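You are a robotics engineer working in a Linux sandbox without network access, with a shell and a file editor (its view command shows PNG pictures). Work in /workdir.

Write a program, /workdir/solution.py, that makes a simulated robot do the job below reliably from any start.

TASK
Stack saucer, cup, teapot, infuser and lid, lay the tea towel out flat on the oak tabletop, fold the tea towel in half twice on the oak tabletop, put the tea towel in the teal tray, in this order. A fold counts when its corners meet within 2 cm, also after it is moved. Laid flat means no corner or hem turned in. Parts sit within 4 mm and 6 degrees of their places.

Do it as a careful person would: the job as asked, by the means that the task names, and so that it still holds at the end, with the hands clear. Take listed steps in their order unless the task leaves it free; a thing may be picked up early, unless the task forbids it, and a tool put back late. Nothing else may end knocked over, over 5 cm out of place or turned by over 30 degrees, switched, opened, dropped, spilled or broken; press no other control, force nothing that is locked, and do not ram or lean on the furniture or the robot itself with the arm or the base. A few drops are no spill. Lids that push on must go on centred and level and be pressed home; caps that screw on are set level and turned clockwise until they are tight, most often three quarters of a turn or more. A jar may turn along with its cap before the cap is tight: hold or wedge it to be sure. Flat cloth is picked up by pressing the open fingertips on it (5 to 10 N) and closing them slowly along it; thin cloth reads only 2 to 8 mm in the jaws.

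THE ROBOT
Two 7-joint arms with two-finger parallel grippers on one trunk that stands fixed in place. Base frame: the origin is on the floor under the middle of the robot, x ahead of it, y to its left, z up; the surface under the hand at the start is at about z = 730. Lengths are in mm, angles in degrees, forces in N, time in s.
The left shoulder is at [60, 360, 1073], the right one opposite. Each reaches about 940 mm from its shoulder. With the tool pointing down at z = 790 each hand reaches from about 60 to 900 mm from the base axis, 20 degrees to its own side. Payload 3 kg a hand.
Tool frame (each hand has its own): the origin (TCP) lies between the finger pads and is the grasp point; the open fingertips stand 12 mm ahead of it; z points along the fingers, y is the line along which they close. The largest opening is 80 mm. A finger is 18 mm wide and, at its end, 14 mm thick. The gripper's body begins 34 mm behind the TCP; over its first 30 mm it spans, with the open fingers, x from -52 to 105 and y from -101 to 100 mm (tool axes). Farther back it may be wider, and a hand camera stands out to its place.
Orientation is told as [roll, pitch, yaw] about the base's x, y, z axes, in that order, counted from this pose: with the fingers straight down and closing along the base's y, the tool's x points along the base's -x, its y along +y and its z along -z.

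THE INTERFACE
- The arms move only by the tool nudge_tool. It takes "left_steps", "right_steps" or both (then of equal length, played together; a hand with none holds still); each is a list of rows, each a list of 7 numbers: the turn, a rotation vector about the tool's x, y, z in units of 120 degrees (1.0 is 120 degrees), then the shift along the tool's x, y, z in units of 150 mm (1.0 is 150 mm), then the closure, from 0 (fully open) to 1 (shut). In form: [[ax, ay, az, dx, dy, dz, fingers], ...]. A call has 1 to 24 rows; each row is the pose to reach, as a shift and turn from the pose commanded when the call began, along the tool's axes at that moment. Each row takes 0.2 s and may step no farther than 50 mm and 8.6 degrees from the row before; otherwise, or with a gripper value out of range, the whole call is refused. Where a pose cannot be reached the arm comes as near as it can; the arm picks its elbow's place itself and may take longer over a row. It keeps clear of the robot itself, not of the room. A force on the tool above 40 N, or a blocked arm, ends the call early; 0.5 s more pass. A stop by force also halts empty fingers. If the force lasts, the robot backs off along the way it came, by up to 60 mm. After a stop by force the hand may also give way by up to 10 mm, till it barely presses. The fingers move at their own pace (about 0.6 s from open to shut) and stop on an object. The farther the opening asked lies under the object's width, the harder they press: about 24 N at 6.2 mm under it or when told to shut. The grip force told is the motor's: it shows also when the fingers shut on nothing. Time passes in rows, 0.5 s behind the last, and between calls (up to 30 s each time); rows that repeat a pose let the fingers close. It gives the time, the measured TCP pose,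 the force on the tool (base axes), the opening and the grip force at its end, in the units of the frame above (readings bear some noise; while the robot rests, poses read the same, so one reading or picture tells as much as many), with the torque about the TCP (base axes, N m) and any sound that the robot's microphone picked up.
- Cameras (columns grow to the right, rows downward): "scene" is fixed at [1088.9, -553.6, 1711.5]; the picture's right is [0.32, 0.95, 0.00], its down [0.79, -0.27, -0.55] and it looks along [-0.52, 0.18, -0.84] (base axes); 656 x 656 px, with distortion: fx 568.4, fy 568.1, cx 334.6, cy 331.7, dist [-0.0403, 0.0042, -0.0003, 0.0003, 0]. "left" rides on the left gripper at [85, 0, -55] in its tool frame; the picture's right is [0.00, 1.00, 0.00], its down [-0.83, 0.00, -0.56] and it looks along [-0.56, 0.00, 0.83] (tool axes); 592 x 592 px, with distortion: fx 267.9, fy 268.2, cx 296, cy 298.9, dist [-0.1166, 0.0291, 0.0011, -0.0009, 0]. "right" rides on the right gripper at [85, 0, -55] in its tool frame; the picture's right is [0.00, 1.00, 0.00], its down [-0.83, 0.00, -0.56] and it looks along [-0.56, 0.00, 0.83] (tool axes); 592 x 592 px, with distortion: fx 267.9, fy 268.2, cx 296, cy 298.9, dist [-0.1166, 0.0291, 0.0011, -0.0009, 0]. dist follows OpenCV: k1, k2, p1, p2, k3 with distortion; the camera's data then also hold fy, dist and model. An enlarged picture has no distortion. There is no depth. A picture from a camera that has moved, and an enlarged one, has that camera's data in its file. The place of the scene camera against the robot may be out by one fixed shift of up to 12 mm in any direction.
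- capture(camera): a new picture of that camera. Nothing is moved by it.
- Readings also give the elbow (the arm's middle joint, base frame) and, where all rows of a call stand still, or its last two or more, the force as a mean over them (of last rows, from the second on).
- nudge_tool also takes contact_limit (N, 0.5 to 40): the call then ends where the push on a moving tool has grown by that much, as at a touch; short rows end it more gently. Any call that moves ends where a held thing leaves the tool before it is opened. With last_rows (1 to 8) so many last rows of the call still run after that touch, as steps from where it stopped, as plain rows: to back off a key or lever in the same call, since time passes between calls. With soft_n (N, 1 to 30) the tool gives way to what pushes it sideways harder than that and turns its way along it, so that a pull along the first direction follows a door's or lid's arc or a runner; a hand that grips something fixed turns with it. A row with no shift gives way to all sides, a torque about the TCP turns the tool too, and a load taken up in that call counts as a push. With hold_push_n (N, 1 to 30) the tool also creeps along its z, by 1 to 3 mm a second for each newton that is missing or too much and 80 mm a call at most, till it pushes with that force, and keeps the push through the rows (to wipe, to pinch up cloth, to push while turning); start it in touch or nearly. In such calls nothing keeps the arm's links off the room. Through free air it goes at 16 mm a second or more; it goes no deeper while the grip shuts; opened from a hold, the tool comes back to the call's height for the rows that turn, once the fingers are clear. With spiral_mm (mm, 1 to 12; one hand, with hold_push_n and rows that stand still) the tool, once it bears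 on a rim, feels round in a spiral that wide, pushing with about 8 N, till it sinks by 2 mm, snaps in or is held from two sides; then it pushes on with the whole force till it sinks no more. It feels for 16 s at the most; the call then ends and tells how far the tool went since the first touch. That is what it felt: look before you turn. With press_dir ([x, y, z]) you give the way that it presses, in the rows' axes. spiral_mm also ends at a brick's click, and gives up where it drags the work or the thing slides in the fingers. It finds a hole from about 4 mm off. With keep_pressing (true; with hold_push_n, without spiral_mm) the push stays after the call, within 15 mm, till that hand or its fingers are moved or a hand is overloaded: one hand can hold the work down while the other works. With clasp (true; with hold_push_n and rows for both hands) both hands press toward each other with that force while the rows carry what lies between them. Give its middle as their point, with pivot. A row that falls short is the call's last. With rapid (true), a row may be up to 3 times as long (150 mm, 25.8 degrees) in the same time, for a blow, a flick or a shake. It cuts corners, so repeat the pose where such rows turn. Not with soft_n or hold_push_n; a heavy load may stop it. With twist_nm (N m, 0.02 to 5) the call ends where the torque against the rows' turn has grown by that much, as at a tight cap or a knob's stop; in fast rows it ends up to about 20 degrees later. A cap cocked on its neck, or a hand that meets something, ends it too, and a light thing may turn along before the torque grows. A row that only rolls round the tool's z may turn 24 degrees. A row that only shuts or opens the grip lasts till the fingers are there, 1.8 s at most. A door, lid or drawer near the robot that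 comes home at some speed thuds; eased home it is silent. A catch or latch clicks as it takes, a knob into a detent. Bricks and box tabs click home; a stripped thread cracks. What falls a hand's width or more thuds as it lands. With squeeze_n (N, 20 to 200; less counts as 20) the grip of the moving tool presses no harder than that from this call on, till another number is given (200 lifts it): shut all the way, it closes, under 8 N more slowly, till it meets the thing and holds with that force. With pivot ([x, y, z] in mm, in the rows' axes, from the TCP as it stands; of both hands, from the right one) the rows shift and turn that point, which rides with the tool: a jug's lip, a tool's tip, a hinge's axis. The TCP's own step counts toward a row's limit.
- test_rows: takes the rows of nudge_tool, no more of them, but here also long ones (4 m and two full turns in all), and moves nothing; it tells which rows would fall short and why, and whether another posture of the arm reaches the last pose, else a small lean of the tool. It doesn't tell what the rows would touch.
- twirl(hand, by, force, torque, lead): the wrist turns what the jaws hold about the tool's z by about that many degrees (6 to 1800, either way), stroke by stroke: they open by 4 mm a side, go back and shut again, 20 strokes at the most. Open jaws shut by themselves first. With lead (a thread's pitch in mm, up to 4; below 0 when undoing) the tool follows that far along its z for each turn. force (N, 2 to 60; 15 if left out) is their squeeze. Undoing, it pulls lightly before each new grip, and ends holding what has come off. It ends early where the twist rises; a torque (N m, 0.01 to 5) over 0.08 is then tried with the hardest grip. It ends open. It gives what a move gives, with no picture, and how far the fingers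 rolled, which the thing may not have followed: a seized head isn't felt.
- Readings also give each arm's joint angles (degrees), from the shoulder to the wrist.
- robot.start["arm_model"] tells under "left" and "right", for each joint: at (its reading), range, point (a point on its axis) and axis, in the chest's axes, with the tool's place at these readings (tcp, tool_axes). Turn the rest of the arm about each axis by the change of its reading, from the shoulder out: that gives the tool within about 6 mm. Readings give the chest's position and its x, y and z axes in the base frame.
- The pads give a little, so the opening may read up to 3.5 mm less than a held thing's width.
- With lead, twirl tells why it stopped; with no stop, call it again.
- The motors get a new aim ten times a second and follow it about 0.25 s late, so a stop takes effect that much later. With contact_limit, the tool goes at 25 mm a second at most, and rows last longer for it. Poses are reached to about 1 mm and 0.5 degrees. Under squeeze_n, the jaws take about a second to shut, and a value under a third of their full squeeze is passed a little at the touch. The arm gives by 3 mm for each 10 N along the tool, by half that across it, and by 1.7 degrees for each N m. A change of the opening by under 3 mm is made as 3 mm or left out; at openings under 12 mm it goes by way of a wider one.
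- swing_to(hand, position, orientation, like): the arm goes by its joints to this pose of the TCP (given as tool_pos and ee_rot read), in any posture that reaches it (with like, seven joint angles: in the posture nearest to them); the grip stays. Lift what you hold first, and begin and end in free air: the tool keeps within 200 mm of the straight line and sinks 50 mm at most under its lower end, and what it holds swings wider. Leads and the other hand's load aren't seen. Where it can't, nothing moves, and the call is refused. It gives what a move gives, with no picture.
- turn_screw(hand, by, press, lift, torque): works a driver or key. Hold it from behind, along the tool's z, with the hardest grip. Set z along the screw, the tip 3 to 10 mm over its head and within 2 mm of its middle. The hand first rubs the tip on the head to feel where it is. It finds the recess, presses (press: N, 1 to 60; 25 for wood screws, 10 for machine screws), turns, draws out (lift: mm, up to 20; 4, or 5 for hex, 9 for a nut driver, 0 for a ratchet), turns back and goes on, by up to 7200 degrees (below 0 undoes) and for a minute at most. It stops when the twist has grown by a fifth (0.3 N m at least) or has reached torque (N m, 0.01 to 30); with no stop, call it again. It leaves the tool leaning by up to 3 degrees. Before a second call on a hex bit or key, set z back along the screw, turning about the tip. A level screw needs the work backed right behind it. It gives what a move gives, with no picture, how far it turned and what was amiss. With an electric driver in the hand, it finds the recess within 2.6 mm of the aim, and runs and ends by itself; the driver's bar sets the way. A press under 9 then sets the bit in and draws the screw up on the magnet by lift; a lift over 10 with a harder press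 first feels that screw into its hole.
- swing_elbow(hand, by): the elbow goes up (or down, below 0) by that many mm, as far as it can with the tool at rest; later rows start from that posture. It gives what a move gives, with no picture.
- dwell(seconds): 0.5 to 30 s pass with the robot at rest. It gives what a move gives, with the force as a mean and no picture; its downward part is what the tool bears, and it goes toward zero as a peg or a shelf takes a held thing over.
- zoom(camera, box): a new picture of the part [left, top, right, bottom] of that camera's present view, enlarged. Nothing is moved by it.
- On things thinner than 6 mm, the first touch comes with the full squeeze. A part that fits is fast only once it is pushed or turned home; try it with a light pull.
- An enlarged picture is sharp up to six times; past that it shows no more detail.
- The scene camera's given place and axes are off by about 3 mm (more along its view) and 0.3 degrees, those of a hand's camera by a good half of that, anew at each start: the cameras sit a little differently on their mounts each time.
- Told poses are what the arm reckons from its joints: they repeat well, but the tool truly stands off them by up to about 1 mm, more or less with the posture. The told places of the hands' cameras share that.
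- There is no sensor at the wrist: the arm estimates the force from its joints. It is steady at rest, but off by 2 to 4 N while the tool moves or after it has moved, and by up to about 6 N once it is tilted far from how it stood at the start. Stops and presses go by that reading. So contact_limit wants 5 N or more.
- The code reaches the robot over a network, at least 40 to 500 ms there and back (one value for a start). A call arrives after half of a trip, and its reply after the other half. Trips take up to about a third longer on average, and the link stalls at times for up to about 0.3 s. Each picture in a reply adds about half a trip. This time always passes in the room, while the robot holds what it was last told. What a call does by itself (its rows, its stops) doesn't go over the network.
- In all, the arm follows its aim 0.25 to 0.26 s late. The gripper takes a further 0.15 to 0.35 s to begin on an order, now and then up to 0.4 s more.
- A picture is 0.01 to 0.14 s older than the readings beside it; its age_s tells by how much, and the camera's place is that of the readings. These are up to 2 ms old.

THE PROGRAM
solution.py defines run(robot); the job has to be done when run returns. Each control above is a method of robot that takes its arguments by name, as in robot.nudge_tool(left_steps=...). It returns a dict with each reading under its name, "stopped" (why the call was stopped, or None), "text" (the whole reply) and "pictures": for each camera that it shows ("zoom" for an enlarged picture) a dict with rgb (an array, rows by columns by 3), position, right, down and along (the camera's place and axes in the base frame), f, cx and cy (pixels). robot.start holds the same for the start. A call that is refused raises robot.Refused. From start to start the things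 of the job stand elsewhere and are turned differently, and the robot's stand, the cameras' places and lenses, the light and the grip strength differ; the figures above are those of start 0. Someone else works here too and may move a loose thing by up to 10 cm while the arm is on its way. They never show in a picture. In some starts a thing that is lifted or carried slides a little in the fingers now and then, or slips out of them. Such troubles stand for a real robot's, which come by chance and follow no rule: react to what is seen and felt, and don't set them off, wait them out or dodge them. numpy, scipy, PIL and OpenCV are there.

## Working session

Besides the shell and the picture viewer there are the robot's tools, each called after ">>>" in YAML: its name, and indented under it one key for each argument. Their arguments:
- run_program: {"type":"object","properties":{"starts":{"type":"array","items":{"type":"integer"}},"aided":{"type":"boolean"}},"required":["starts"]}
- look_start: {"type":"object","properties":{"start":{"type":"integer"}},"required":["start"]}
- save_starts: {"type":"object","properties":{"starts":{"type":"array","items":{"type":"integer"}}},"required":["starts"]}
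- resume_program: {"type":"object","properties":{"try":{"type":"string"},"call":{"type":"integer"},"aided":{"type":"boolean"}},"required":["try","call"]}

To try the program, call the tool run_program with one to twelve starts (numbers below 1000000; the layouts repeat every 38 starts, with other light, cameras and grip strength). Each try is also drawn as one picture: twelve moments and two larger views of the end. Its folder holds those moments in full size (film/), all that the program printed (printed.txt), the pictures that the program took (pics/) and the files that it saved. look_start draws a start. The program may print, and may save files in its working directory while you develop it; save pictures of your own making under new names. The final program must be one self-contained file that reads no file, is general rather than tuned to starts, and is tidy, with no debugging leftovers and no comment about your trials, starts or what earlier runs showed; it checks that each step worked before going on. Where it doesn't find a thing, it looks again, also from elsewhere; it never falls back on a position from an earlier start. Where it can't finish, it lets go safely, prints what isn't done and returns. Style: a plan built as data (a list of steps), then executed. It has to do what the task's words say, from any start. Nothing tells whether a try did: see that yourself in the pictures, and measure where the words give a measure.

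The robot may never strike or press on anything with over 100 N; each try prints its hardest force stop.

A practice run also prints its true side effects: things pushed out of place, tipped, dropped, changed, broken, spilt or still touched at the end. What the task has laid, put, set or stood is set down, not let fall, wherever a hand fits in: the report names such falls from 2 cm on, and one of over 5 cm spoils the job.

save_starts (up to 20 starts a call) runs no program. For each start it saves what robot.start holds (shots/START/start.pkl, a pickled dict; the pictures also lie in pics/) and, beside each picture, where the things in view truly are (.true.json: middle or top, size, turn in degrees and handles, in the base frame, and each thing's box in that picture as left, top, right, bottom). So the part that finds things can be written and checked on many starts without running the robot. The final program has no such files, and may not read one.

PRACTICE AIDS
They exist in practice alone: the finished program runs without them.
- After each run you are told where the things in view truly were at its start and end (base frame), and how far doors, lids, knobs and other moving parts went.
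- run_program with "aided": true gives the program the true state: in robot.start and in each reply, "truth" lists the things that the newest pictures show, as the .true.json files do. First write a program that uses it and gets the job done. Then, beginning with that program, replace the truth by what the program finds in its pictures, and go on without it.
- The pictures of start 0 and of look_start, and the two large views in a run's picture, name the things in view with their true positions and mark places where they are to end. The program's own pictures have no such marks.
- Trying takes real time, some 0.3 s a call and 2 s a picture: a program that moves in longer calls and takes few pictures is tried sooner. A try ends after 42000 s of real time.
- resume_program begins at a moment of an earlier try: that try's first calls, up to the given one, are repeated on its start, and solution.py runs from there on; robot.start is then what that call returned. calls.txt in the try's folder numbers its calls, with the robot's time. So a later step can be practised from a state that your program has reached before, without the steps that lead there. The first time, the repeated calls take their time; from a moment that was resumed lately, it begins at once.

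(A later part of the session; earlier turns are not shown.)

```bash
cd /workdir; cat dev/mock.py
```

```text
# smoke test of solution.py on a kinematics-free mock robot: python dev/mock.py START [-v]
import sys, pickle, json, inspect as insp, numpy as np, cv2, time
from scipy.spatial.transform import Rotation
G={'__name__':'sol'}; exec(compile(open('/workdir/solution.py').read(),'solution.py','exec'),G)
globals().update({k:G[k] for k in ('Frame','TOOL_DOWN','CAMERA_AT','CAMERA_AXES','UP','Placing','PARTS','bearing','norm','unit','at_height')})
N=int(sys.argv[1]); S=pickle.load(open('/workdir/shots/%d/start.pkl'%N,'rb')); T={}
for c in ('scene','left','right'):
    d=json.load(open('/workdir/shots/%d/pics/000_%s.true.json'%(N,c)))
    for t in (d if isinstance(d,list) else d['things']): T[t['name']]=t
t=T['oak tabletop']; TB=Frame(np.array(t.get('top',t.get('centre')),float),t['yaw']+90)
def rect(u,v,a,b): return TB.at(u+np.array([-a,a,a,-a])/2,v+np.array([-b,-b,b,b])/2)
class Mock:
    class Refused(Exception): pass
    def __init__(s):
        s.start=dict(S,truth=list(T.values())); s.r={k:v for k,v in S.items() if k not in('pictures','truth')}; s.t=0; s.state='heap'; s.rounds=0; s.calls=0
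        s.pose={h:(np.array(S[h+'_tool_pos'],float),Rotation.from_euler('xyz',S[h+'_ee_rot'],degrees=True).as_matrix()@TOOL_DOWN) for h in('left','right')}
    def reply(s,stopped=None,**k):
        for h,(p,a) in s.pose.items(): s.r[h+'_tool_pos']=p.round(2).tolist(); s.r[h+'_ee_rot']=Rotation.from_matrix(a@TOOL_DOWN).as_euler('xyz',degrees=True).round(2).tolist()
        s.r['time_s']=round(s.t,1); s.calls+=1; return dict(s.r,stopped=stopped,text='',**k)
    def frames(s): return {f.function:f.frame.f_locals for f in insp.stack(0)}
    def nudge_tool(s,**k):
        F=s.frames(); stopped=None
        for h in('left','right'):
            rows=k.get(h+'_steps')
            if not rows: continue
            R=np.array(rows); assert 1<=len(R)<=24 and R.shape[1]==7 and np.isfinite(R).all()
            assert norm(np.diff(np.vstack([np.zeros(3),R[:,3:6]*150]),axis=0)).max()<=(150.01 if k.get('rapid') else 50.01)
            q=Rotation.from_rotvec(np.vstack([np.zeros(3),R[:,:3]*120]),degrees=True); d=(q[:-1].inv()*q[1:]).as_rotvec(degrees=True)
            assert np.all((norm(d)<(25.8 if k.get('rapid') else 8.61))|((norm(d[:,:2])<1e-3)&(norm(d)<24))),d
            p,a=s.pose[h]; r=R[-1].copy()
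            if 'stretch' in F: stopped='touch'; r[3:6]*=max(0,1-(30 if F['stretch']['longest']>400 else 60)/2/norm(r[3:6]*150))
            if 'lower' in F and 'contact_limit' in k: stopped='touch'; r[3:6]*=1-F['lower']['beyond']/norm(r[3:6]*150)
            p,a=p+a@r[3:6]*150,a@q[-1].as_matrix()
            if 'hold_push_n' in k: p=at_height(p,744.)
            s.pose[h]=(p,a); w=80*(1-r[6]); part=next((f['part'] for f in F.values() if isinstance(f.get('part'),G['Part'])),None)
            s.r[h+'_width']=w if w>1 else part.jaws[1] if part and part.jaws else 2.0
            if 1<w<2: s.r[h+'_width']=4.3
            if 'lay_fold' in F: s.lay=(F['lay_fold'].get('lay'),F['lay_fold']['hang'])
        s.t+=0.2*len(R)+0.8
        if 'release' in F and F['release']['hands']: s.dropped=s.pose[F['release']['hands'][0]][0]
        if 'spread' in F and 'stretch' in F: s.rounds+=1
        for name in('spread','draw_onto_table','fold_across','fold_again','put_away'):
            if name in F and 'release' in F and 'move_folded' not in F: s.state=name
        return s.reply(stopped)
    def test_rows(s,**k):
        assert all(len(v)<=24 for v in k.values()); return {'text':''}
    def swing_to(s,**k): return s.reply()
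    def dwell(s,**k): return s.reply()
    def towel(s):
        F=s.frames()
        if 'take_next_corner' in F:
            f=F['take_next_corner']; tip=at_height(f['place'],730); p=at_height(f['held'],730); w=np.cross(UP,unit(p-tip))*np.sign(np.cross(p-tip,TB.u)[2])*150
            return np.array([tip,p,tip+w])
        J=G['JOB'][0]
        if 'spread' in F: return rect(-120,G['lane'](J),330,270)
        def fr(a,b): return Frame(J.towel,J.crease).at(np.array([-a,a,a,-a])/2,np.array([-b,-b,b,b])/2)
        if s.state=='draw_onto_table' and s.rounds==1: return np.array([TB.at(-276,-160),TB.at(60,-160),TB.at(116,-100),TB.at(116,110),TB.at(-276,110)])
        if s.state=='fold_across' or (s.state=='fold_again' and 'bring_within_reach' in F): return fr(199,275)
        if s.state=='fold_again': return fr(140,198)
        if s.state=='put_away': return G['tray_frame'](J).at(np.array([-99,99,99,-99]),np.array([-70,-70,70,70]))
        if s.state=='heap': return TB.at([-70,-105,-20,80,-10],[30,-75,-40,100,70])
        return rect(-120,G['lane'](J),340,270) if s.state=='spread' else rect(-80,G['lane'](J),397,273)
    def capture(s,camera,name=None):
        pic=dict(S['pictures'][camera])
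        if camera!='scene':
            p,a=s.pose[camera]; ax=CAMERA_AXES@a.T; pic.update(position=p+a@CAMERA_AT,right=ax[0],down=ax[1],along=ax[2])
        n=pic['rgb'].shape[0]; px=np.stack(np.meshgrid(np.arange(n),np.arange(n)),-1).reshape(-1,1,2).astype(np.float32)
        xy=cv2.undistortPoints(px,np.array([[pic['f'],0,pic['cx']],[0,pic['fy'],pic['cy']],[0,0,1]]),np.array(pic['dist'],float))[:,0]
        ray=np.c_[xy,np.ones(len(xy))]@np.array([pic['right'],pic['down'],pic['along']]); o=np.array(pic['position'])
        rgb=np.full((n*n,3),90,np.uint8)
        for poly,h,col in((rect(0,0,572,840),0,(185,144,98)),(rect(-71,278,350,240),14,(150,95,62)),(rect(-80,-300,250,182),35,(50,125,125)),(s.towel(),2,(190,200,70))):
            P=o+ray*((730+h-o[2])/np.minimum(ray[:,2:],-1e-3)); m=np.zeros((1500,1500),np.uint8)
            cv2.fillPoly(m,[((poly[:,:2]+[200,900])*16).astype(np.int32)],1,shift=4); ij=np.clip(np.round(P[:,:2]+[200,900]),0,1499).astype(int)
            rgb[m[ij[:,1],ij[:,0]]>0]=col
        F=s.frames()
        if 'take_lowest_corner' in F:
            top=s.pose[F['take_lowest_corner']['holder']][0]; L=400 if F['take_short_edge']['count']==0 else 450; tip=top+[40,-30,-L]
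            V=G['View'](dict(pic,rgb=np.zeros((n,n,3),np.uint8))); m=np.full((n,n,3),90,np.uint8)
            for poly in ([tip,tip+[60,60,80],tip+[0,0,200],tip+[-60,-60,80]],): cv2.fillPoly(m,[V.project(np.array(poly)).astype(np.int32)],(190,200,70))
            rgb=m
        pic['rgb']=rgb.reshape(n,n,3); return s.reply(pictures={name or camera:pic})
    def zoom(s,camera,box): return s.capture(camera,'zoom')
AT=[(-176,230),(-41,230),(47,307),(-106,353),(-193,353)]
G['search_parts']=lambda views,parts,table,taken=():{p:Placing(TB.at(*AT[PARTS.index(p)],4.),UP) for p in parts}
G['handle_heading']=lambda v,p,pl: pl.handle or TB.angle+90
G['fit_part']=lambda v,p,g,search=6.:(Placing(g.foot.copy(),g.axis,g.handle),0.7)
G['mark_match']=lambda *a,**k:0.9
G['study']=lambda job:None; G['START']=N; G['LIMIT']=900
if 'log' in G:
    cv2.imwrite=lambda *a:None; G['os'].makedirs=lambda *a,**k:None; G['open']=lambda *a:open('/dev/null','wb')
    G['log']=lambda *a: print(*[(str(x)[-700:] if 'Traceback' in str(x) else str(x))[:1500 if 'Traceback' in str(x) else 200] for x in a]) if '-v' in sys.argv or any(k in ' '.join(map(str,a)) for k in('FAILED','Traceback')) else None
m=Mock(); t=time.time(); G['run'](m); print(N,'state',m.state,'sim s',round(m.t),'calls',m.calls,'cpu %.0f'%(time.time()-t))
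```

```bash
cd /workdir/dev; cat core.py
```

```text
import re
import time
from contextlib import suppress
from dataclasses import dataclass, replace
from functools import partial
from itertools import combinations, product

import cv2
import numpy as np
from scipy import ndimage, optimize
from scipy.spatial.transform import Rotation

HANDS = ("left", "right")
TABLE_Z = 730.0
UP = np.array([0.0, 0.0, 1.0])
TOOL_DOWN = np.diag([-1.0, 1.0, -1.0])
SHOULDER = {"left": np.array([60.0, 360.0, 1073.0]), "right": np.array([60.0, -360.0, 1073.0])}
CAMERA_AT = np.array([85.0, 0.0, -55.0])
CAMERA_AXES = np.array([[0.0, 1.0, 0.0], [-0.8281, 0.0, -0.5606], [-0.5606, 0.0, 0.8281]])
TIP = 12.0
OPEN = 80.0
HAND_BODY = np.array([(x, y, z) for x in (-35, 35) for y in (-101, -50, 0, 50, 101) for z in (-34, -100)]
                     + [(x, y, z) for x in (-52, 70, 105) for y in (-22, 22) for z in (-34, -85)]
                     + [(55 * np.cos(a), 55 * np.sin(a), z) for a in np.arange(8) * np.pi / 4 for z in (-140, -210)])
BALLS = np.array([50.0, 50.0, 42.0, 55.0, 62.0, 65.0, 60.0, 60.0, 65.0, 70.0, 85.0])
LEANS = np.array(sorted(np.arange(-36.0, 66.0, 4.0), key=abs))
IMPOSSIBLE = 1e4


# ---------------------------------------------------------------- geometry

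def norm(v):
    return np.linalg.norm(v, axis=-1)


def unit(v):
    v = np.asarray(v, float)
    return v / np.maximum(norm(v), 1e-9)[..., None]


def wrap(angle, period=360.0):
    return (angle + period / 2) % period - period / 2


def heading(v):
    return np.degrees(np.arctan2(v[..., 1], v[..., 0]))


def bearing(angle):
    angle = np.radians(angle)
    return np.stack([np.cos(angle), np.sin(angle), 0.0 * angle], -1)


def lacking(value, wanted, scale=10.0):
    """A cost that grows as a value falls short of what is wanted."""
    return (np.maximum(wanted - value, 0.0) / scale) ** 2


def ramp(x, low, high):
    return np.clip((x - low) / (high - low), 0.0, 1.0)


def at_height(p, z):
    return np.asarray(p, float) * [1.0, 1.0, 0.0] + UP * z


def turn(axis, angle):
    x, y, z = unit(axis)
    cross = np.array([[0.0, -z, y], [z, 0.0, -x], [-y, x, 0.0]])
    return np.eye(3) + np.sin(np.radians(angle)) * cross + (1 - np.cos(np.radians(angle))) * cross @ cross


def tipped(axis):
    """The shortest turn that takes the vertical to this axis."""
    return turn((-axis[1], axis[0], 0.0), np.degrees(np.arccos(np.clip(axis[2], -1, 1))))


def angle_between(a, b):
    return float(np.degrees(Rotation.from_matrix(a.T @ b).magnitude()))


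def tool_axes(yaw, lean=0.0, toward=None):
    """Fingers down at this yaw, then leant so that they point toward the given heading."""
    toward = yaw if toward is None else toward
    return turn(bearing(toward - 90), lean) @ turn(UP, yaw) @ TOOL_DOWN


def yaw_of(axes):
    """The yaw that tool_axes was given for these axes."""
    return heading(tipped(-axes[:, 2]).T @ axes[:, 1]) - 90.0


def other(hand):
    return "left" if hand == "right" else "right"


def azimuth(hand, p):
    return heading(p - SHOULDER[hand])


def wrist_roll(hand, p, yaw):
    """How far the last joint stands from the middle of its range at this yaw (it ends at 164)."""
    return wrap(yaw - azimuth(hand, p) - (45.0 if hand == "right" else -45.0))


def wrist_centre(hand, p, pointing):
    """Where the arm's wrist is when the fingers point this way at p."""
    forearm = unit(bearing(azimuth(hand, p - 207.0 * pointing)) - 0.3 * UP)
    return p - 207.0 * pointing - 88.0 * unit(forearm - pointing * np.sum(forearm * pointing, -1, keepdims=True))


def spare_reach(hand, p, pointing=-UP):
    """How far the arm is from being fully stretched or fully bent."""
    distance = norm(wrist_centre(hand, p, pointing) - SHOULDER[hand])
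    return np.minimum(distance - 228.0, 712.0 - distance)


def strain(hand, p, axes):
    """A cost that grows as a pose nears the limits of the arm and is huge beyond them."""
    spare = (spare_reach(hand, p, axes[:, 2]) / 40.0, (160.0 - abs(wrist_roll(hand, p, yaw_of(axes)))) / 30.0)
    return sum(30.0 * lacking(x, 1.0, 1.0) + (x < 0) * IMPOSSIBLE for x in spare)


def pointing_for_reach(hand, p, aside=0.0):
    """The way the tool points at p with the least lean along the arm, and whether it reaches at all."""
    p, leans = p[..., None, :], np.radians(LEANS)[:, None]
    pointings = unit(bearing(azimuth(hand, p)) * np.sin(leans) - UP * np.cos(leans) + (aside * np.ones(3))[..., None, :])
    spare = np.minimum(spare_reach(hand, p, pointings), 10.0)
    return np.take_along_axis(pointings, np.argmax(spare, -1)[..., None, None], -2)[..., 0, :], spare.max(-1) > 5.0


def leant_for_reach(hand, p, yaw, aside=0.0):
    return tipped(-pointing_for_reach(hand, p, aside)[0]) @ tool_axes(yaw)


def tool_sides(pointing, yaw):
    """The ways from a tool's axis to its camera and along which it closes."""
    across = unit(np.cross(bearing(yaw), pointing))
    return np.cross(across, pointing), across


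def arm_balls(hand, p, pointing, yaw):
    """The middles of balls, with the radii BALLS, that cover the arm from the gripper to the shoulder."""
    shoulder, wrist = SHOULDER[hand], wrist_centre(hand, p, pointing)
    outward, distance = unit(wrist - shoulder), np.clip(norm(wrist - shoulder), 100.0, 718.0)[..., None]
    along = (326.0 ** 2 - 393.0 ** 2 + distance ** 2) / (2 * distance)
    elbow = shoulder + outward * along + unit(UP - outward * outward[..., 2:]) * np.sqrt(326.0 ** 2 - along ** 2)
    body, (camera, across) = p - 66.0 * pointing, tool_sides(pointing, yaw)
    return np.stack(np.broadcast_arrays(body - 62.0 * across, body + 62.0 * across, body + 70.0 * camera,
                                        p - 130.0 * pointing, p - 207.0 * pointing, *np.linspace(wrist, elbow, 4),
                                        (elbow + shoulder) / 2, shoulder), -2)


def posed_balls(hand, p, axes):
    return arm_balls(hand, p, axes[:, 2], yaw_of(axes))


def arm_gap(first, second):
    """How far the balls of two arms stay apart; a single point stands for a shoulder."""
    radii = BALLS[:, None] + BALLS[-second.shape[-2]:]
    return (norm(first[..., :, None, :] - second[..., None, :, :]) - radii).min((-1, -2))


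def crowding(first, second):
    """A cost that grows as the two arms near each other."""
    gap = arm_gap(first, second)
    return lacking(gap, 110.0, 12.0) + (gap < 12.0) * IMPOSSIBLE


def column_cost(balls):
    """A cost that grows as a hand nears the columns that the arms stand on."""
    hand = balls[..., :5, :]
    room = np.min([norm((hand - top)[..., :2]) - BALLS[:5] for top in SHOULDER.values()], 0)
    return lacking(np.maximum(room, hand[..., 2] - 1050.0).min(-1), 125.0, 3.0)


def hand_points(p, axes, gap):
    """Points on the outside of the fingers, the gripper, its camera and the wrist."""
    fingers = [(x, side * (gap / 2 + y), z) for x in (-9, 9) for side in (-1, 1)
               for y, z in ((0, TIP), (14, TIP), (22, -15))]
    return p + np.vstack([fingers, HAND_BODY]) @ axes.T


# ---------------------------------------------------------------- cameras

class View:
    """A picture with its camera model. A hand's camera is given the opening of its fingers.

    tones holds redness, yellowness and brightness, all logarithmic so that shade changes only the last.
    """

    def __init__(self, picture, gap=None):
        self.rgb = np.asarray(picture["rgb"])
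        self.origin = np.asarray(picture["position"], float)
        self.axes = np.array([picture["right"], picture["down"], picture["along"]], float)
        self.focal = np.array([picture["f"], picture.get("fy") or picture["f"]], float)
        self.centre = np.array([picture["cx"], picture["cy"]], float)
        dist = picture.get("dist")
        self.dist = np.zeros(5) if dist is None else np.asarray(dist, float)
        self.gap = gap
        r, g, b = np.moveaxis(np.log(cv2.GaussianBlur(self.rgb.astype(np.float32), (0, 0), 0.7) + 4.0), -1, 0)
        self.tones = np.stack([r - g, g - b, (r + g + b) / 3], -1)

    def distort(self, xy):
        k1, k2, p1, p2, k3 = self.dist
        x, y = xy[..., 0], xy[..., 1]
        r2 = np.minimum(x * x + y * y, 6.0)
        k = 1 + r2 * (k1 + r2 * (k2 + r2 * k3))
        return np.stack([x * k + 2 * p1 * x * y + p2 * (r2 + 2 * x * x),
                         y * k + p1 * (r2 + 2 * y * y) + 2 * p2 * x * y], -1)

    def slopes(self, points):
        local = (np.asarray(points, float) - self.origin) @ self.axes.T
        return local[..., :2] / np.maximum(local[..., 2:], 1e-3)

    def project(self, points):
        return self.distort(self.slopes(points)) * self.focal + self.centre

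    def sample(self, image, points):
        """The image's values at these points, and which of them lie in the picture clear of the hand."""
        xy = self.slopes(points)
        pixels = self.distort(xy) * self.focal + self.centre
        seen = np.all((pixels >= 1) & (pixels <= np.array(self.rgb.shape[1::-1]) - 2), -1)
        if self.gap is not None:
            across, down = np.abs(xy[..., 0]), xy[..., 1]
            beside = across * (100.0 - 45.0 * np.clip(down - 0.3, 0, 1)) - self.gap / 2
            seen &= (down < 0.2) | ((down < 0.72) & ((beside < -3.0) | (beside > 22.0 + 45.0 * (down - 0.2))))
        flat = np.clip(pixels, -9, 9999).reshape(-1, 2).astype(np.float32)
        padded = np.resize(flat, (len(flat) // 1024 + 1, 1024, 2))
        values = cv2.remap(image, padded, None, cv2.INTER_LINEAR, borderMode=cv2.BORDER_REPLICATE)
        return values.reshape(-1, *image.shape[2:])[:len(flat)].reshape(seen.shape + image.shape[2:]), seen


# ---------------------------------------------------------------- motion

class Rig:
    """The robot, driven by absolute poses in the base frame."""

    def __init__(self, robot):
        self.robot = robot
        self.reading = robot.start
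        self.aim = {hand: self.pose(hand) for hand in HANDS}
        self.gap = {hand: self.width(hand) if self.width(hand) > 10 else 0.0 for hand in HANDS}
        self.cast = {}

    def call(self, control, **arguments):
        reply = getattr(self.robot, control)(**arguments)
        if "left_tool_pos" in reply:
            self.reading = reply
        return reply

    def pose(self, hand):
        rotation = Rotation.from_euler("xyz", self.reading[hand + "_ee_rot"], degrees=True)
        return np.array(self.reading[hand + "_tool_pos"], float), rotation.as_matrix() @ TOOL_DOWN

    def width(self, hand):
        return float(self.reading[hand + "_width"])

    def force(self, hand):
        return np.array(self.reading.get(hand + "_mean force", self.reading[hand + "_wrist_force"]), float)

    def view(self, camera, picture):
        view = View(picture, self.width(camera) if camera in HANDS else None)
        view.tones -= self.cast.get(camera, 0.0)
        return view

    def capture(self, camera):
        return self.view(camera, self.call("capture", camera=camera)["pictures"][camera])

    def zoom(self, hand, point, radius):
        """An enlarged picture of the hand's camera that shows so many mm round a point."""
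        p, axes = self.pose(hand)
        lens = View(self.robot.start["pictures"][hand])
        local = CAMERA_AXES @ (axes.T @ (point - p) - CAMERA_AT)
        half = float(np.clip(lens.focal[0] * radius * norm(local) / local[2] ** 2, 50, 290))
        middle = np.clip(lens.distort(local[:2] / local[2]) * lens.focal + lens.centre, half, lens.rgb.shape[0] - half)
        box = [int(x) for x in (*(middle - half), *(middle + half))]
        return self.view(hand, self.call("zoom", camera=hand, box=box)["pictures"]["zoom"])

    def samples(self, legs, step, swing):
        """Cuts legs ({hand: (position, axes, gap)}, None = as before) into rows that the arms may take."""
        hands = [hand for hand in HANDS if any(hand in leg for leg in legs)]
        now = {hand: (*self.aim[hand], self.gap[hand]) for hand in hands}
        rows = []
        for leg in legs:
            goal = {}
            for hand in hands:
                wanted = tuple(leg.get(hand, ())) + (None,) * 3
                goal[hand] = tuple(old if new is None else new for old, new in zip(now[hand], wanted))
            count = leg.get("rows", 1)
            for hand in hands:
                count = max(count, norm(goal[hand][0] - now[hand][0]) / step,
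                            angle_between(now[hand][1], goal[hand][1]) / swing)
            count = int(np.ceil(count - 0.01))
            for share in np.arange(1, count + 1) / max(count, 1):
                row = {}
                for hand in hands:
                    (p, axes, gap), (q, goal_axes, goal_gap) = now[hand], goal[hand]
                    spin = Rotation.from_matrix(axes.T @ goal_axes).as_rotvec()
                    row[hand] = (p + (q - p) * share, axes @ Rotation.from_rotvec(spin * share).as_matrix(),
                                 gap + (goal_gap - gap) * share)
                rows.append(row)
            now = goal
        return rows

    def steps(self, hand, rows):
        """A hand's rows as the robot takes them, with turns that go on past half a round."""
        (origin, base), spin, steps = self.aim[hand], np.zeros(3), []
        for p, axes, gap in (row[hand] for row in rows):
            short = Rotation.from_matrix(base.T @ axes).as_rotvec(degrees=True)
            spin = min(short, short - 360.0 * unit(short), key=lambda option: norm(option - spin))
            closure = np.clip(round(1 - gap / OPEN, 6), 0, 1)
            steps.append([float(v) for v in (*spin / 120.0, *base.T @ (p - origin) / 150.0, closure)])
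        return steps

    def play(self, legs, step=48.0, swing=8.4, persist=0, **options):
        """Runs the legs and tells whether the hands got to their end.

        Soft cloth that shifts in the fingers can end a call as if it were lost; persist goes on so many times.
        """
        rows = self.samples(legs, step, swing)
        while rows:
            part, rows = rows[:21], rows[21:]
            reply = self.call("nudge_tool", **{hand + "_steps": self.steps(hand, part) for hand in part[0]}, **options)
            arrived = not reply["stopped"]
            for hand, (p, axes, gap) in part[-1].items():
                true_p, true_axes = self.pose(hand)
                near = norm(true_p - p) < 15.0 and angle_between(true_axes, axes) < 4.0
                exact = near and not reply["stopped"] and "hold_push_n" not in options
                self.aim[hand] = (p, axes) if exact else (true_p, true_axes)
                self.gap[hand] = gap
                arrived = arrived and near
            lost = re.search(r"row (\d+).*left the tool", reply["stopped"] or "")
            if lost and persist:
                return self.play(part[min(int(lost[1]), len(part)) - 1:] + rows, step, swing, persist - 1, **options)
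            if not arrived:
                return False
        return True

    def can(self, legs):
        """Whether the arms would get through these legs without coming near each other."""
        gaps = [arm_gap(*(posed_balls(hand, *row.get(hand, self.aim[hand])[:2]) for hand in HANDS))
                for row in [{}] + self.samples(legs, 60.0, 30.0)]
        if min(gaps) < min(5.0, gaps[0] - 3.0):
            return False
        rows = self.samples(legs, 1500.0, 200.0)[:24]
        reply = self.call("test_rows", **{hand + "_steps": self.steps(hand, rows) for hand in rows[0]})
        return not any("would fall short" in key for key in reply)

    def swing(self, hand, p, axes, posture):
        """Goes by the joints to a pose in free air, in the posture nearest to the given one, if there is a way."""
        orientation = Rotation.from_matrix(axes @ TOOL_DOWN).as_euler("xyz", degrees=True)
        try:
            self.call("swing_to", hand=hand, position=p.tolist(), orientation=orientation.tolist(), like=posture)
        except self.robot.Refused:
            return
        self.aim[hand] = self.pose(hand)

    def settle(self, *hands):
        """Lets the hands come to rest and counts further steps from where they truly are."""
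        self.play([{hand: () for hand in hands}])
        for hand in hands:
            self.aim[hand] = self.pose(hand)

    def route(self, hand, start, goal, gap=None, parts=4):
        """Poses from start to goal that keep off the shoulder and turn the wrist the way its joint allows."""
        ends = [(norm(p[:2] - SHOULDER[hand][:2]), azimuth(hand, p), p[2], wrist_roll(hand, p, yaw_of(axes)),
                 *axes[:, 2]) for p, axes in (start, goal)]
        poses = []
        for radius, angle, z, roll, *pointing in np.linspace(*np.array(ends), parts + 1)[1:-1]:
            p = at_height(SHOULDER[hand] + bearing(angle) * radius, z)
            yaw = roll - wrist_roll(hand, p, 0.0)
            axes = tipped(-unit(pointing)) @ tool_axes(yaw)
            poses.append((p, axes if spare_reach(hand, p, axes[:, 2]) > 4.0 else leant_for_reach(hand, p, yaw), gap))
        return poses + [(*goal, gap)]

    def move(self, hand, *poses, **options):
        return self.play([{hand: pose} for pose in poses], **options)
```

```bash
cd /workdir/dev; cat job.py main.py dbg.py poses.py hooks.py dev_main.py
```

```text
# ---------------------------------------------------------------- the workplace

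RANKS = np.array([0, 1, 2, 3, 5, 7, 10, 15, 22, 32, 50, 80, 120, 200])
EASY_POSTURE = [-30.0, -42.0, -20.0, 148.0, -14.0, 70.0, 12.0]


class Failed(Exception):
    """A step did not come out as it should."""


class Lost(Failed):
    """A thing is nowhere on the table, so trying again is of no use."""


class Job:
    """The robot together with what it has found out about the table."""

    def __init__(self, robot):
        self.rig = Rig(robot)
        self.table = self.tray = self.tea_tray = None
        self.placings, self.homes, self.under = {}, {}, {}
        self.towel = self.outline = self.crease = None
        self.cornered, self.rounds, self.respread, self.winding = set(), 0, 0, 0.0
        self.failures = []

    def holds(self, hand):
        return self.rig.gap[hand] < 8.0 and self.rig.width(hand) > 0.6

    def free_hands(self):
        return [hand for hand in HANDS if not self.holds(hand)]

    def posts(self, skip=()):
        """What stands on the table, as upright cylinders: x, y, radius, top."""
        posts = [(0.0, 0.0, 0.0, 0.0)]
        for part, placing in self.placings.items():
            if part not in skip:
                posts.append((*placing.foot[:2], part.radius, placing.foot[2] + part.height))
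                posts += [(*(placing.foot + bearing(placing.handle) * r)[:2], 8.0, placing.foot[2] + h + 6.0)
                          for r, h in part.limbs]
        for frame, half, height in ((self.tray, TRAY_HALF, TRAY_RIM), (self.tea_tray, TEA_TRAY_HALF, TEA_TRAY_RIM)):
            if frame:
                rim = frame.grid(*half, half[0] / 8)
                posts += [(*p[:2], 6.0, TABLE_Z + height) for p in (*rim[0], *rim[-1], *rim[:, 0], *rim[:, -1])]
        return np.array(posts)

    def clearance(self, p, axes, gap, posts):
        """How far the hand stays from the posts, from the table and from whatever lies beyond its far edge."""
        points = hand_points(p, axes, gap)
        beside = norm(points[:, None, :2] - posts[:, :2]) - posts[:, 2]
        room = min(np.maximum(beside, points[:, None, 2] - posts[:, 3]).min(),
                   points[-len(HAND_BODY):, 2].min() - TABLE_Z)
        return min(room, TABLE_HALF[0] - self.table.local(points)[:, 0].max()) if self.table else room

    def pose_cost(self, hand, p, axes, gap, posts):
        """The arm's strain in a pose plus a cost for coming near anything, the other arm included if it is busy."""
        cost = strain(hand, p, axes)
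        if cost < IMPOSSIBLE:
            room = self.clearance(p, axes, gap, posts)
            cost += 10.0 * lacking(room, 25.0) + (room < 4.0) * IMPOSSIBLE
            arm = posed_balls(other(hand), *self.rig.aim[other(hand)])
            balls = posed_balls(hand, p, axes)
            cost += crowding(balls, arm if self.holds(other(hand)) else arm[-1:]) + column_cost(balls)
        return cost

    def turn_cost(self, hand, p, axes):
        """A small cost for the turn of the wrist that the way to a pose takes."""
        here, now = self.rig.aim[hand]
        return abs(wrist_roll(hand, p, yaw_of(axes)) - wrist_roll(hand, here, yaw_of(now))) / 30.0

    def way(self, hand, p, axes, gap):
        """The poses of the lowest way to a pose that passes over everything."""
        here, now = self.rig.aim[hand]
        posts = self.posts()
        for floor in np.arange(TABLE_Z + 60.0, TABLE_Z + 330.0, 40.0):
            start, goal = ((at_height(q, max(q[2], floor)), r) for q, r in ((here, now), (p, axes)))
            poses = self.rig.route(hand, start, goal, gap, 8)
            if all(self.clearance(q, r, OPEN, posts) > 25.0 for q, r, _ in poses):
                break
        return [start, *self.rig.route(hand, start, goal, gap), (p, axes)]

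    def legs_to(self, goals):
        """The legs that take empty hands to poses, given as {hand: (position, axes, gap)}."""
        ways = {hand: self.way(hand, *goal) for hand, goal in goals.items()}
        return [dict(zip(ways, poses), rows=0) for poses in zip(*ways.values())] + [{hand: () for hand in goals}]

    def go(self, goals):
        if not self.rig.play(self.legs_to(goals)):
            raise Failed("the way of the " + " and the ".join(goals) + " hand was barred")

    def go_to_best(self, options):
        """Takes a hand to the cheapest option (cost, hand, position, axes) that a dry run finds a way to."""
        options = sorted((option for option in options if option[0] < IMPOSSIBLE), key=lambda option: option[0])
        for rank in RANKS[RANKS < len(options)]:
            _, hand, p, axes = options[rank]
            self.park(other(hand))
            if self.rig.can(self.legs_to({hand: (p, axes, OPEN)})):
                self.go({hand: (p, axes, OPEN)})
                return hand
        raise Failed("no hand gets to where it could look from")

    def park(self, *hands):
        """Takes those of these hands that are free out of the way, and brings an elbow back that has drifted."""
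        goals = {}
        for hand in hands:
            angle = 50.0 if hand == "left" else -50.0
            p = at_height(SHOULDER[hand] + bearing(angle) * 350.0, 1090.0)
            if not self.holds(hand) and norm(self.rig.aim[hand][0] - p) > 20.0:
                goals[hand] = (p, tool_axes(angle), OPEN)
        for _ in range(3):
            if not goals or self.rig.can(self.legs_to(goals)):
                break
            for hand in goals:
                self.back_away(hand)
        if goals:
            self.rig.play(self.legs_to(goals))
        for hand, (p, axes, _) in goals.items():
            if norm(self.rig.aim[hand][0] - p) > 200.0:
                raise Failed("the way of the %s hand was barred" % hand)
            if norm(self.rig.aim[hand][0] - p) > 5.0 or abs(self.rig.reading[hand + "_joint angles"][2]) > 55.0:
                self.rig.swing(hand, p, axes, EASY_POSTURE)

    def back_away(self, hand):
        """Moves a hand a little, the way that takes its arm farthest from the other one."""
        rig, posts, options = self.rig, self.posts(), []
        (p, axes), arm = rig.aim[hand], posed_balls(other(hand), *self.rig.aim[other(hand)])
        room = min(self.clearance(p, axes, rig.gap[hand], posts) - 1.0, 20.0)
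        for angle, up in product(np.arange(0.0, 360.0, 30.0), (0.0, 60.0, 140.0)):
            q = p + bearing(angle) * 130.0 + UP * up
            pose = (q, leant_for_reach(hand, q, yaw_of(axes)))
            if all(self.clearance(*row[hand], posts) > room for row in rig.samples([{hand: pose}], 30.0, 15.0)):
                options.append((strain(hand, *pose) - arm_gap(posed_balls(hand, *pose), arm), pose))
        options.sort(key=lambda option: option[0])
        for rank in RANKS[RANKS < len(options)]:
            if rig.can([{hand: options[rank][1]}]):
                rig.move(hand, options[rank][1])
                return

    def look(self, target, distance):
        """A picture of a point from above, by the hand that gets there best."""
        posts, options = self.posts(), []
        for hand, yaw, lean in product(self.free_hands(), np.arange(0.0, 360.0, 20.0), (-17.0, -8.0, 0.0, 10.0, 20.0, 30.0)):
            axes = tool_axes(yaw, lean)
            p = target - axes @ (unit((-0.3, 0.0, 1.0)) * distance + CAMERA_AT)
            cost = self.pose_cost(hand, p, axes, OPEN, posts) + self.turn_cost(hand, p, axes) + (lean + 17.0) / 2
            options.append((cost + norm(p - self.rig.aim[hand][0]) / 60.0, hand, p, axes))
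        return self.capture(self.go_to_best(options))

    def hover(self, target, distance, hands=HANDS, last=None):
        """Takes a hand over a point, so that its wrist can turn half round there, to about the yaw last."""
        posts, options = self.posts(), []
        for hand, yaw, lean in product(hands, np.arange(0.0, 360.0, 15.0), (0.0, -12.0, 12.0, -24.0, 24.0)):
            pair = [tool_axes(yaw + half_turn, lean, azimuth(hand, target)) for half_turn in (180.0, 0.0)]
            p = target - pair[0][:, 2] * distance
            cost = sum(self.pose_cost(hand, p, axes, OPEN, posts) for axes in pair) + abs(lean)
            cost += self.turn_cost(hand, p, pair[0]) + (0.0 if last is None else abs(wrap(yaw - last)) / 10.0)
            options.append((cost + norm(p - self.rig.aim[hand][0]) / 60.0, hand, p, pair[0]))
        return self.go_to_best(options)

    def turn_half_round(self, hand):
        """Two looks half a turn apart cancel how the camera sits on its mount."""
        p, axes = self.rig.aim[hand]
        roll = np.copysign(90.0, wrist_roll(hand, p, yaw_of(axes)))
        self.rig.move(hand, (p, axes @ turn(UP, roll)), (p, axes @ turn(UP, 2 * roll)), (), swing=20.0)

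    def capture(self, camera):
        """A picture in white light; a camera's first one of the tabletop tells its colour cast."""
        view = self.rig.capture(camera)
        if self.table and camera not in self.rig.cast:
            cast = colour_cast(view, self.table)
            if cast is not None:
                self.rig.cast[camera] = cast
                view.tones -= cast
        return view


def see_tray(job):
    """Finds the teal tray again, since it may have been moved."""
    views = []
    for place in (job.tray.centre, job.table.at(-60.0, -220.0), job.table.at(60.0, -240.0)):
        views.append(job.look(place, 400.0))
        tray = find_tray(views, job.table, tealness, TRAY_HALF, TRAY_RIM)
        if tray:
            note('tray seen', tray, job.tray)
            job.tray = tray
            return
    raise Failed("the teal tray was not found")


def survey(job):
    """Finds the table, the trays and the tea things."""
    rig = job.rig
    views = [rig.view(camera, picture) for camera, picture in rig.robot.start["pictures"].items()]
    job.table = job.table or find_table(views)
    if job.table is None:
        job.park(*HANDS)
        views += [rig.capture("scene")] + [job.look(np.array([520.0, y, TABLE_Z]), 420.0) for y in (-250.0, 250.0)]
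        job.table = find_table(views)
    if job.table is None:
        raise Failed("the table was not found")
    views = [job.look(job.table.at(-60.0, v), 400.0) for v in (-220.0, 240.0)]
    job.table = find_table(views + [rig.view("scene", rig.robot.start["pictures"]["scene"])]) or job.table
    for u, v in ((40.0, 280.0), (-60.0, 0.0), (-150.0, 300.0), (60.0, -240.0)):
        views.append(job.look(job.table.at(u, v), 370.0))
        job.tray = find_tray(views, job.table, tealness, TRAY_HALF, TRAY_RIM)
        job.tea_tray = find_tray(views, job.table, brownness, TEA_TRAY_HALF, TEA_TRAY_RIM)
        job.placings = search_parts(views, PARTS, job.table)
        if job.tray and job.tea_tray and len(job.placings) == len(PARTS):
            break
    else:
        raise Failed("a tray or one of the tea things was not found")
    for part in (CUP, TEAPOT):
        job.placings[part].handle = handle_heading(views, part, job.placings[part])
    job.capture("scene")
    job.towel = job.table.at(-60.0, 0.0)


# ---------------------------------------------------------------- the plan

@dataclass
class Step:
    """What is to be done, by which action, how often it may be tried, and how many steps to go back if it fails."""
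    what: str
    action: object
    tries: int
    back: int = 0


PLAN = [
    Step("find the table and the things on it", survey, 2),
    Step("stand the cup on the saucer", partial(stack, part=CUP, base=SAUCER), 4),
    Step("stand the teapot on the cup", partial(stack, part=TEAPOT, base=CUP), 4),
    Step("put the infuser in the teapot", partial(stack, part=INFUSER, base=TEAPOT), 4),
    Step("put the lid on the infuser", partial(stack, part=LID, base=INFUSER), 4),
    Step("find where the teal tray leaves room", see_tray, 1),
    Step("lay the tea towel out flat", lay_flat, 16),
    Step("fold the tea towel in half", fold_across, 5, back=1),
    Step("fold the tea towel in half again", fold_again, 4, back=2),
    Step("put the tea towel in the teal tray", put_away, 3, back=3),
]


def leave(job):
    """Sets down whatever the hands still hold and takes them clear."""
    for action in (set_down_cloth, lambda job: job.park("left"), lambda job: job.park("right")):
        try:
            action(job)
        except (Failed, job.rig.robot.Refused) as failure:
            print("While leaving:", failure)


def run(robot):
    job, index, tries = Job(robot), 0, [0] * len(PLAN)
    begin(job)
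    while index < len(PLAN) and tries[index] < PLAN[index].tries and go_on(job, PLAN[index]):
        step = PLAN[index]
        tries[index] += 1
        try:
            step.action(job)
            index += 1
        except (Failed, robot.Refused) as failure:
            note('FAILED', step.what, failure, job.rig.reading['time_s'])
            job.failures.append(str(failure))
            if isinstance(failure, Lost):
                break
            index -= step.back
    leave(job)
    for step in PLAN[index:]:
        print("Not done:", step.what)


# ---- development only
import os, pickle, re, sys
START = int(re.search(r'start(\d+)', os.getcwd()).group(1)) if re.search(r'start(\d+)', os.getcwd()) else -1
LOG = open('log.txt', 'a', buffering=1) if START >= 0 else sys.stdout
TRUTH = {}
JOB = []
NCALL = [0]
def log(*a): print(*a, file=LOG)
def r1(v): return np.round(np.asarray(v, float), 1).tolist()
STD = ('time_s', 'left_', 'right_', 'chest', 'left joints', 'right joints')
_call = Rig.call
def _logged(self, control, **kw):
    t = time.time()
    if not TRUTH:
        for th in self.robot.start.get('truth') or []: TRUTH[th['name']] = th
    rep = _call(self, control, **kw); NCALL[0] += 1
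    for th in rep.get('truth') or []: TRUTH[th['name']] = th
    s = '#%d %s' % (NCALL[0], control)
    if control in ('nudge_tool', 'swing_to', 'dwell'):
        for h in HANDS:
            if h+'_steps' in kw or kw.get('hand') == h:
                s += ' %s[%d] %s %s F%s w%.1f/%.0f' % (h[0].upper(), len(kw.get(h+'_steps', [])), rep[h+'_tool_pos'], rep[h+'_ee_rot'], rep.get(h+'_mean force', rep[h+'_wrist_force']), rep[h+'_width'], rep[h+'_finger_force'])
        s += ' t=%s' % rep['time_s']
    else: s += ' %s' % kw.get('camera', '')
    if control == 'test_rows' and not any('would fall' in k for k in rep): return rep
    if control in ('capture', 'zoom'):
        pic = list(rep['pictures'].values())[0]
        os.makedirs('shots', exist_ok=True)
        cv2.imwrite('shots/%03d.png' % NCALL[0], np.asarray(pic['rgb'])[..., ::-1])
        pickle.dump(dict(pic={k: v for k, v in pic.items() if k != 'rgb'}, truth=dict(TRUTH), camera=kw['camera'], control=control,
                         cast=self.cast.get(kw['camera']), reading={k: v for k, v in self.reading.items() if k not in ('pictures', 'text', 'truth', 'arm_model')}), open('shots/%03d.pkl' % NCALL[0], 'wb'))
    extra = [l for l in rep.get('text', '').split('\n') if l and not l.startswith(STD)] if control not in ('capture', 'zoom') else []
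    log(s, 'real=%.0f' % (time.time()-t), ('STOP ' + str(rep['stopped'])) if rep.get('stopped') else '', *[e for e in extra if e != rep.get('stopped')])
    return rep
Rig.call = _logged
def truth(rig, name):
    if not TRUTH:
        for th in rig.robot.start.get('truth') or []: TRUTH[th['name']] = th
    return TRUTH[name]
def corners(rig, say=True):
    t = truth(rig, 'tea towel'); C = np.array(t['own_corners'])
    if say: log('   towel', C.astype(int).tolist(), t['lies_open'], t['top_z'], 'sides', [int(norm(C[i]-C[(i+1) % 4])) for i in range(4)])
    return C

NAMES = dict(saucer='blue-rimmed saucer', cup='wide teacup', teapot='little teapot', infuser='tea infuser', lid='teapot lid')
def fmt(a):
    if isinstance(a, Part):
        t = TRUTH.get(NAMES[a.name])
        if not t: return a.name
        c = np.array(t['centre'], float)-(14*bearing(t['yaw']) if a is CUP else 0)
        return '%s[true %s y%d t%d]' % (a.name, r1(c), t['yaw'], t['tilt'])
    if isinstance(a, Placing): return 'foot%s tilt%s h%.0f' % (r1(a.foot), r1(np.degrees(a.axis[:2])), a.handle)
    if isinstance(a, Frame): return 'frame%s %.1f' % (r1(a.centre[:2]), a.angle)
    if isinstance(a, View): return ''
    if isinstance(a, Outline): return 'outline(%.0f%% sure %.2f)' % (a.area/TOWEL.prod()*100, a.sure.mean())
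    if isinstance(a, str) and a == 'towel':
        t = TRUTH.get('tea towel')
        if not t or not JOB or not JOB[0].table: return a
        return 'TRUE%s %s' % (str([np.round(JOB[0].table.local(c)).astype(int).tolist() for c in t['own_corners']]).replace(' ', ''), t['lies_open'])
    if isinstance(a, str) and a == 'low' and 'tea towel' in TRUTH:
        C = np.array(TRUTH['tea towel']['own_corners']); i = np.argsort(C[:, 2]); return 'LOW%d%s next+%d' % (i[0], str(C[i[0]].astype(int).tolist()).replace(' ', ''), C[i[1], 2] - C[i[0], 2])
    if isinstance(a, str) and a == 'held' and 'tea towel' in TRUTH:
        C = np.array(TRUTH['tea towel']['own_corners']); rig = JOB[0].rig
        return ' '.join('%s:c%d@%d' % (h[0], np.argmin(norm(C - rig.pose(h)[0])), norm(C - rig.pose(h)[0]).min()) for h in HANDS) + ' sides' + str([int(norm(C[i] - C[(i + 1) % 4])) for i in range(4)]).replace(' ', '')
    if isinstance(a, (float, np.floating)): return '%.2f' % a
    if isinstance(a, np.ndarray): return str(r1(a))
    if isinstance(a, (tuple, list)): return '(' + ' '.join(fmt(x) for x in a) + ')'
    return str(a)
def note(*a): log('   >', *[fmt(x) for x in a])
POSES = {0: ([561.0, -400.0], 0.0, [493.0, -701.0], -2.0), 1: ([711.0, -50.0], 0.0, [643.0, -353.0], -1.0), 2: ([644.0, 78.0], 45.0, [783.0, -198.0], 47.0), 3: ([611.0, -50.0], 0.0, [537.0, -345.0], -3.0), 4: ([611.0, -400.0], 0.0, [490.0, -695.0], -5.0), 5: ([611.0, -400.0], 0.0, [543.0, -700.0], 1.0), 6: ([611.0, -50.0], 0.0, [524.0, -345.0], 5.0), 7: ([661.0, 0.0], 0.0, [622.0, -304.0], -3.0), 8: ([561.0, -400.0], 0.0, [475.0, -712.0], 0.0), 9: ([680.0, 43.0], 45.0, [825.0, -234.0], 46.0), 10: ([644.0, 149.0], 45.0, [824.0, -87.0], 46.0), 11: ([711.0, -50.0], 0.0, [607.0, -350.0], 1.0), 12: ([680.0, 114.0], 45.0, [817.0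, -166.0], 43.0), 13: ([680.0, 43.0], 45.0, [823.0, -226.0], 47.0), 14: ([680.0, 43.0], 45.0, [812.0, -248.0], 42.0), 15: ([611.0, -50.0], 0.0, [533.0, -353.0], -3.0), 16: ([611.0, -50.0], 0.0, [519.0, -351.0], 0.0), 17: ([661.0, 0.0], 0.0, [623.0, -301.0], -2.0), 18: ([680.0, 43.0], 45.0, [851.0, -217.0], 45.0), 19: ([611.0, -50.0], 0.0, [524.0, -347.0], -5.0), 20: ([680.0, 114.0], 45.0, [836.0, -144.0], 42.0), 21: ([611.0, -50.0], 0.0, [521.0, -358.0], -2.0), 22: ([680.0, 43.0], 45.0, [845.0, -197.0], 46.0), 23: ([680.0, 43.0], 45.0, [839.0, -238.0], 45.0), 24: ([680.0, 43.0], 45.0, [853.0, -209.0], 47.0), 25: ([611.0, -50.0], 0.0, [498.0, -354.0], -1.0), 26: ([511.0, -50.0], 0.0, [436.0, -351.0], 0.0), 27: ([511.0, -50.0], 0.0, [438.0, -351.0], 1.0), 28: ([661.0, 0.0], 0.0, [580.0, -306.0], -3.0), 29: ([644.0, 78.0], 45.0, [803.0, -178.0], 40.0), 30: ([680.0, 43.0], 45.0, [847.0, -207.0], 40.0), 31: ([680.0, 43.0], 45.0, [829.0, -221.0], 45.0), 32: ([511.0, -350.0], 0.0, [416.0, -652.0], 4.0), 33: ([661.0, 0.0], 0.0, [557.0, -295.0], -6.0), 34: ([644.0, 78.0], 45.0, [787.0, -205.0], 49.0), 35: ([611.0, -50.0], 0.0, [560.0, -340.0], -3.0), 36: ([680.0, 43.0], 45.0, [845.0, -198.0], 46.0), 37: ([680.0, 43.0], 45.0, [828.0, -227.0], 40.0)}

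def setup(job):
    c, a, b, ba = POSES[START % 38]; job.table = tb = Frame((*c, 0), a)
    job.tray = Frame((*b, 0), ba) if b else Frame(tb.at(-80, -300), a)
    job.tea_tray = Frame(tb.at(-71, 278), tb.angle); z = 4.
    for p in PARTS: job.placings[p] = Placing(tb.at(-176, 230, z), UP, tb.angle); z += p.seat
    job.placings[SAUCER] = Placing(tb.at(-176, 230, 4.), UP); job.towel = tb.at(-80, -20)
    job.placings[Part('other', 110., 72., 0, (), ())] = Placing(tb.at(0, 290, 4.), UP)
def true_outline(job):
    C = np.array(truth(job.rig, 'tea towel')['own_corners'], float); o = Outline.__new__(Outline)
    if np.cross(C[1] - C[0], C[2] - C[1])[2] < 0: C = C[::-1]
    o.rim = np.vstack([np.linspace(C[i], C[(i + 1) % 4], int(norm(C[i] - C[(i + 1) % 4]) / 2), endpoint=False) for i in range(4)]); o.middle = C.mean(0)
    return o
def miss(job, what, angle=None):
    C = np.array(truth(job.rig, 'tea towel')['own_corners'], float)
    if START >= 0 and 'scene' in job.rig.robot.start['pictures'] and 'Mock' not in str(type(job.rig.robot)):
        x, y = np.clip(View(job.rig.robot.start['pictures']['scene']).project(np.array(truth(job.rig, 'tea towel')['centre'], float)), 85, 570)
        job.rig.call('zoom', camera='scene', box=[int(x - 80), int(y - 80), int(x + 80), int(y + 80)])
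    if angle is None: angle = job.table.angle if job.crease is None else job.crease
    L = Frame(C.mean(0), angle).local(C); f = lambda v: str(np.round(v).astype(int).tolist()).replace(' ', '')
    D = [norm(C[i] - C[j]) for i, j in ((0, 3), (1, 2), (0, 1), (3, 2), (0, 2), (1, 3))]
    log('   > MISS', what, f(L), 'f1', f(D[:2]), 'max', int(max(D)), 'top', int(truth(job.rig, 'tea towel').get('top_z', 0) - 730), 'w', [job.rig.width(h) for h in HANDS if job.holds(h)], 't', job.rig.reading['time_s'])

WALL = time.time()
CAP = [80, 95]
def begin(job): JOB.append(job)
def go_on(job, step):
    note('STEP', step.what, job.rig.reading['time_s'], int(time.time() - WALL))
    return time.time() - WALL < CAP[step.action is not lay_flat] * 60
def study(job): pass

_run = run
def run(robot):
    try: _run(robot)
    except Exception:
        import traceback; log(traceback.format_exc())
```

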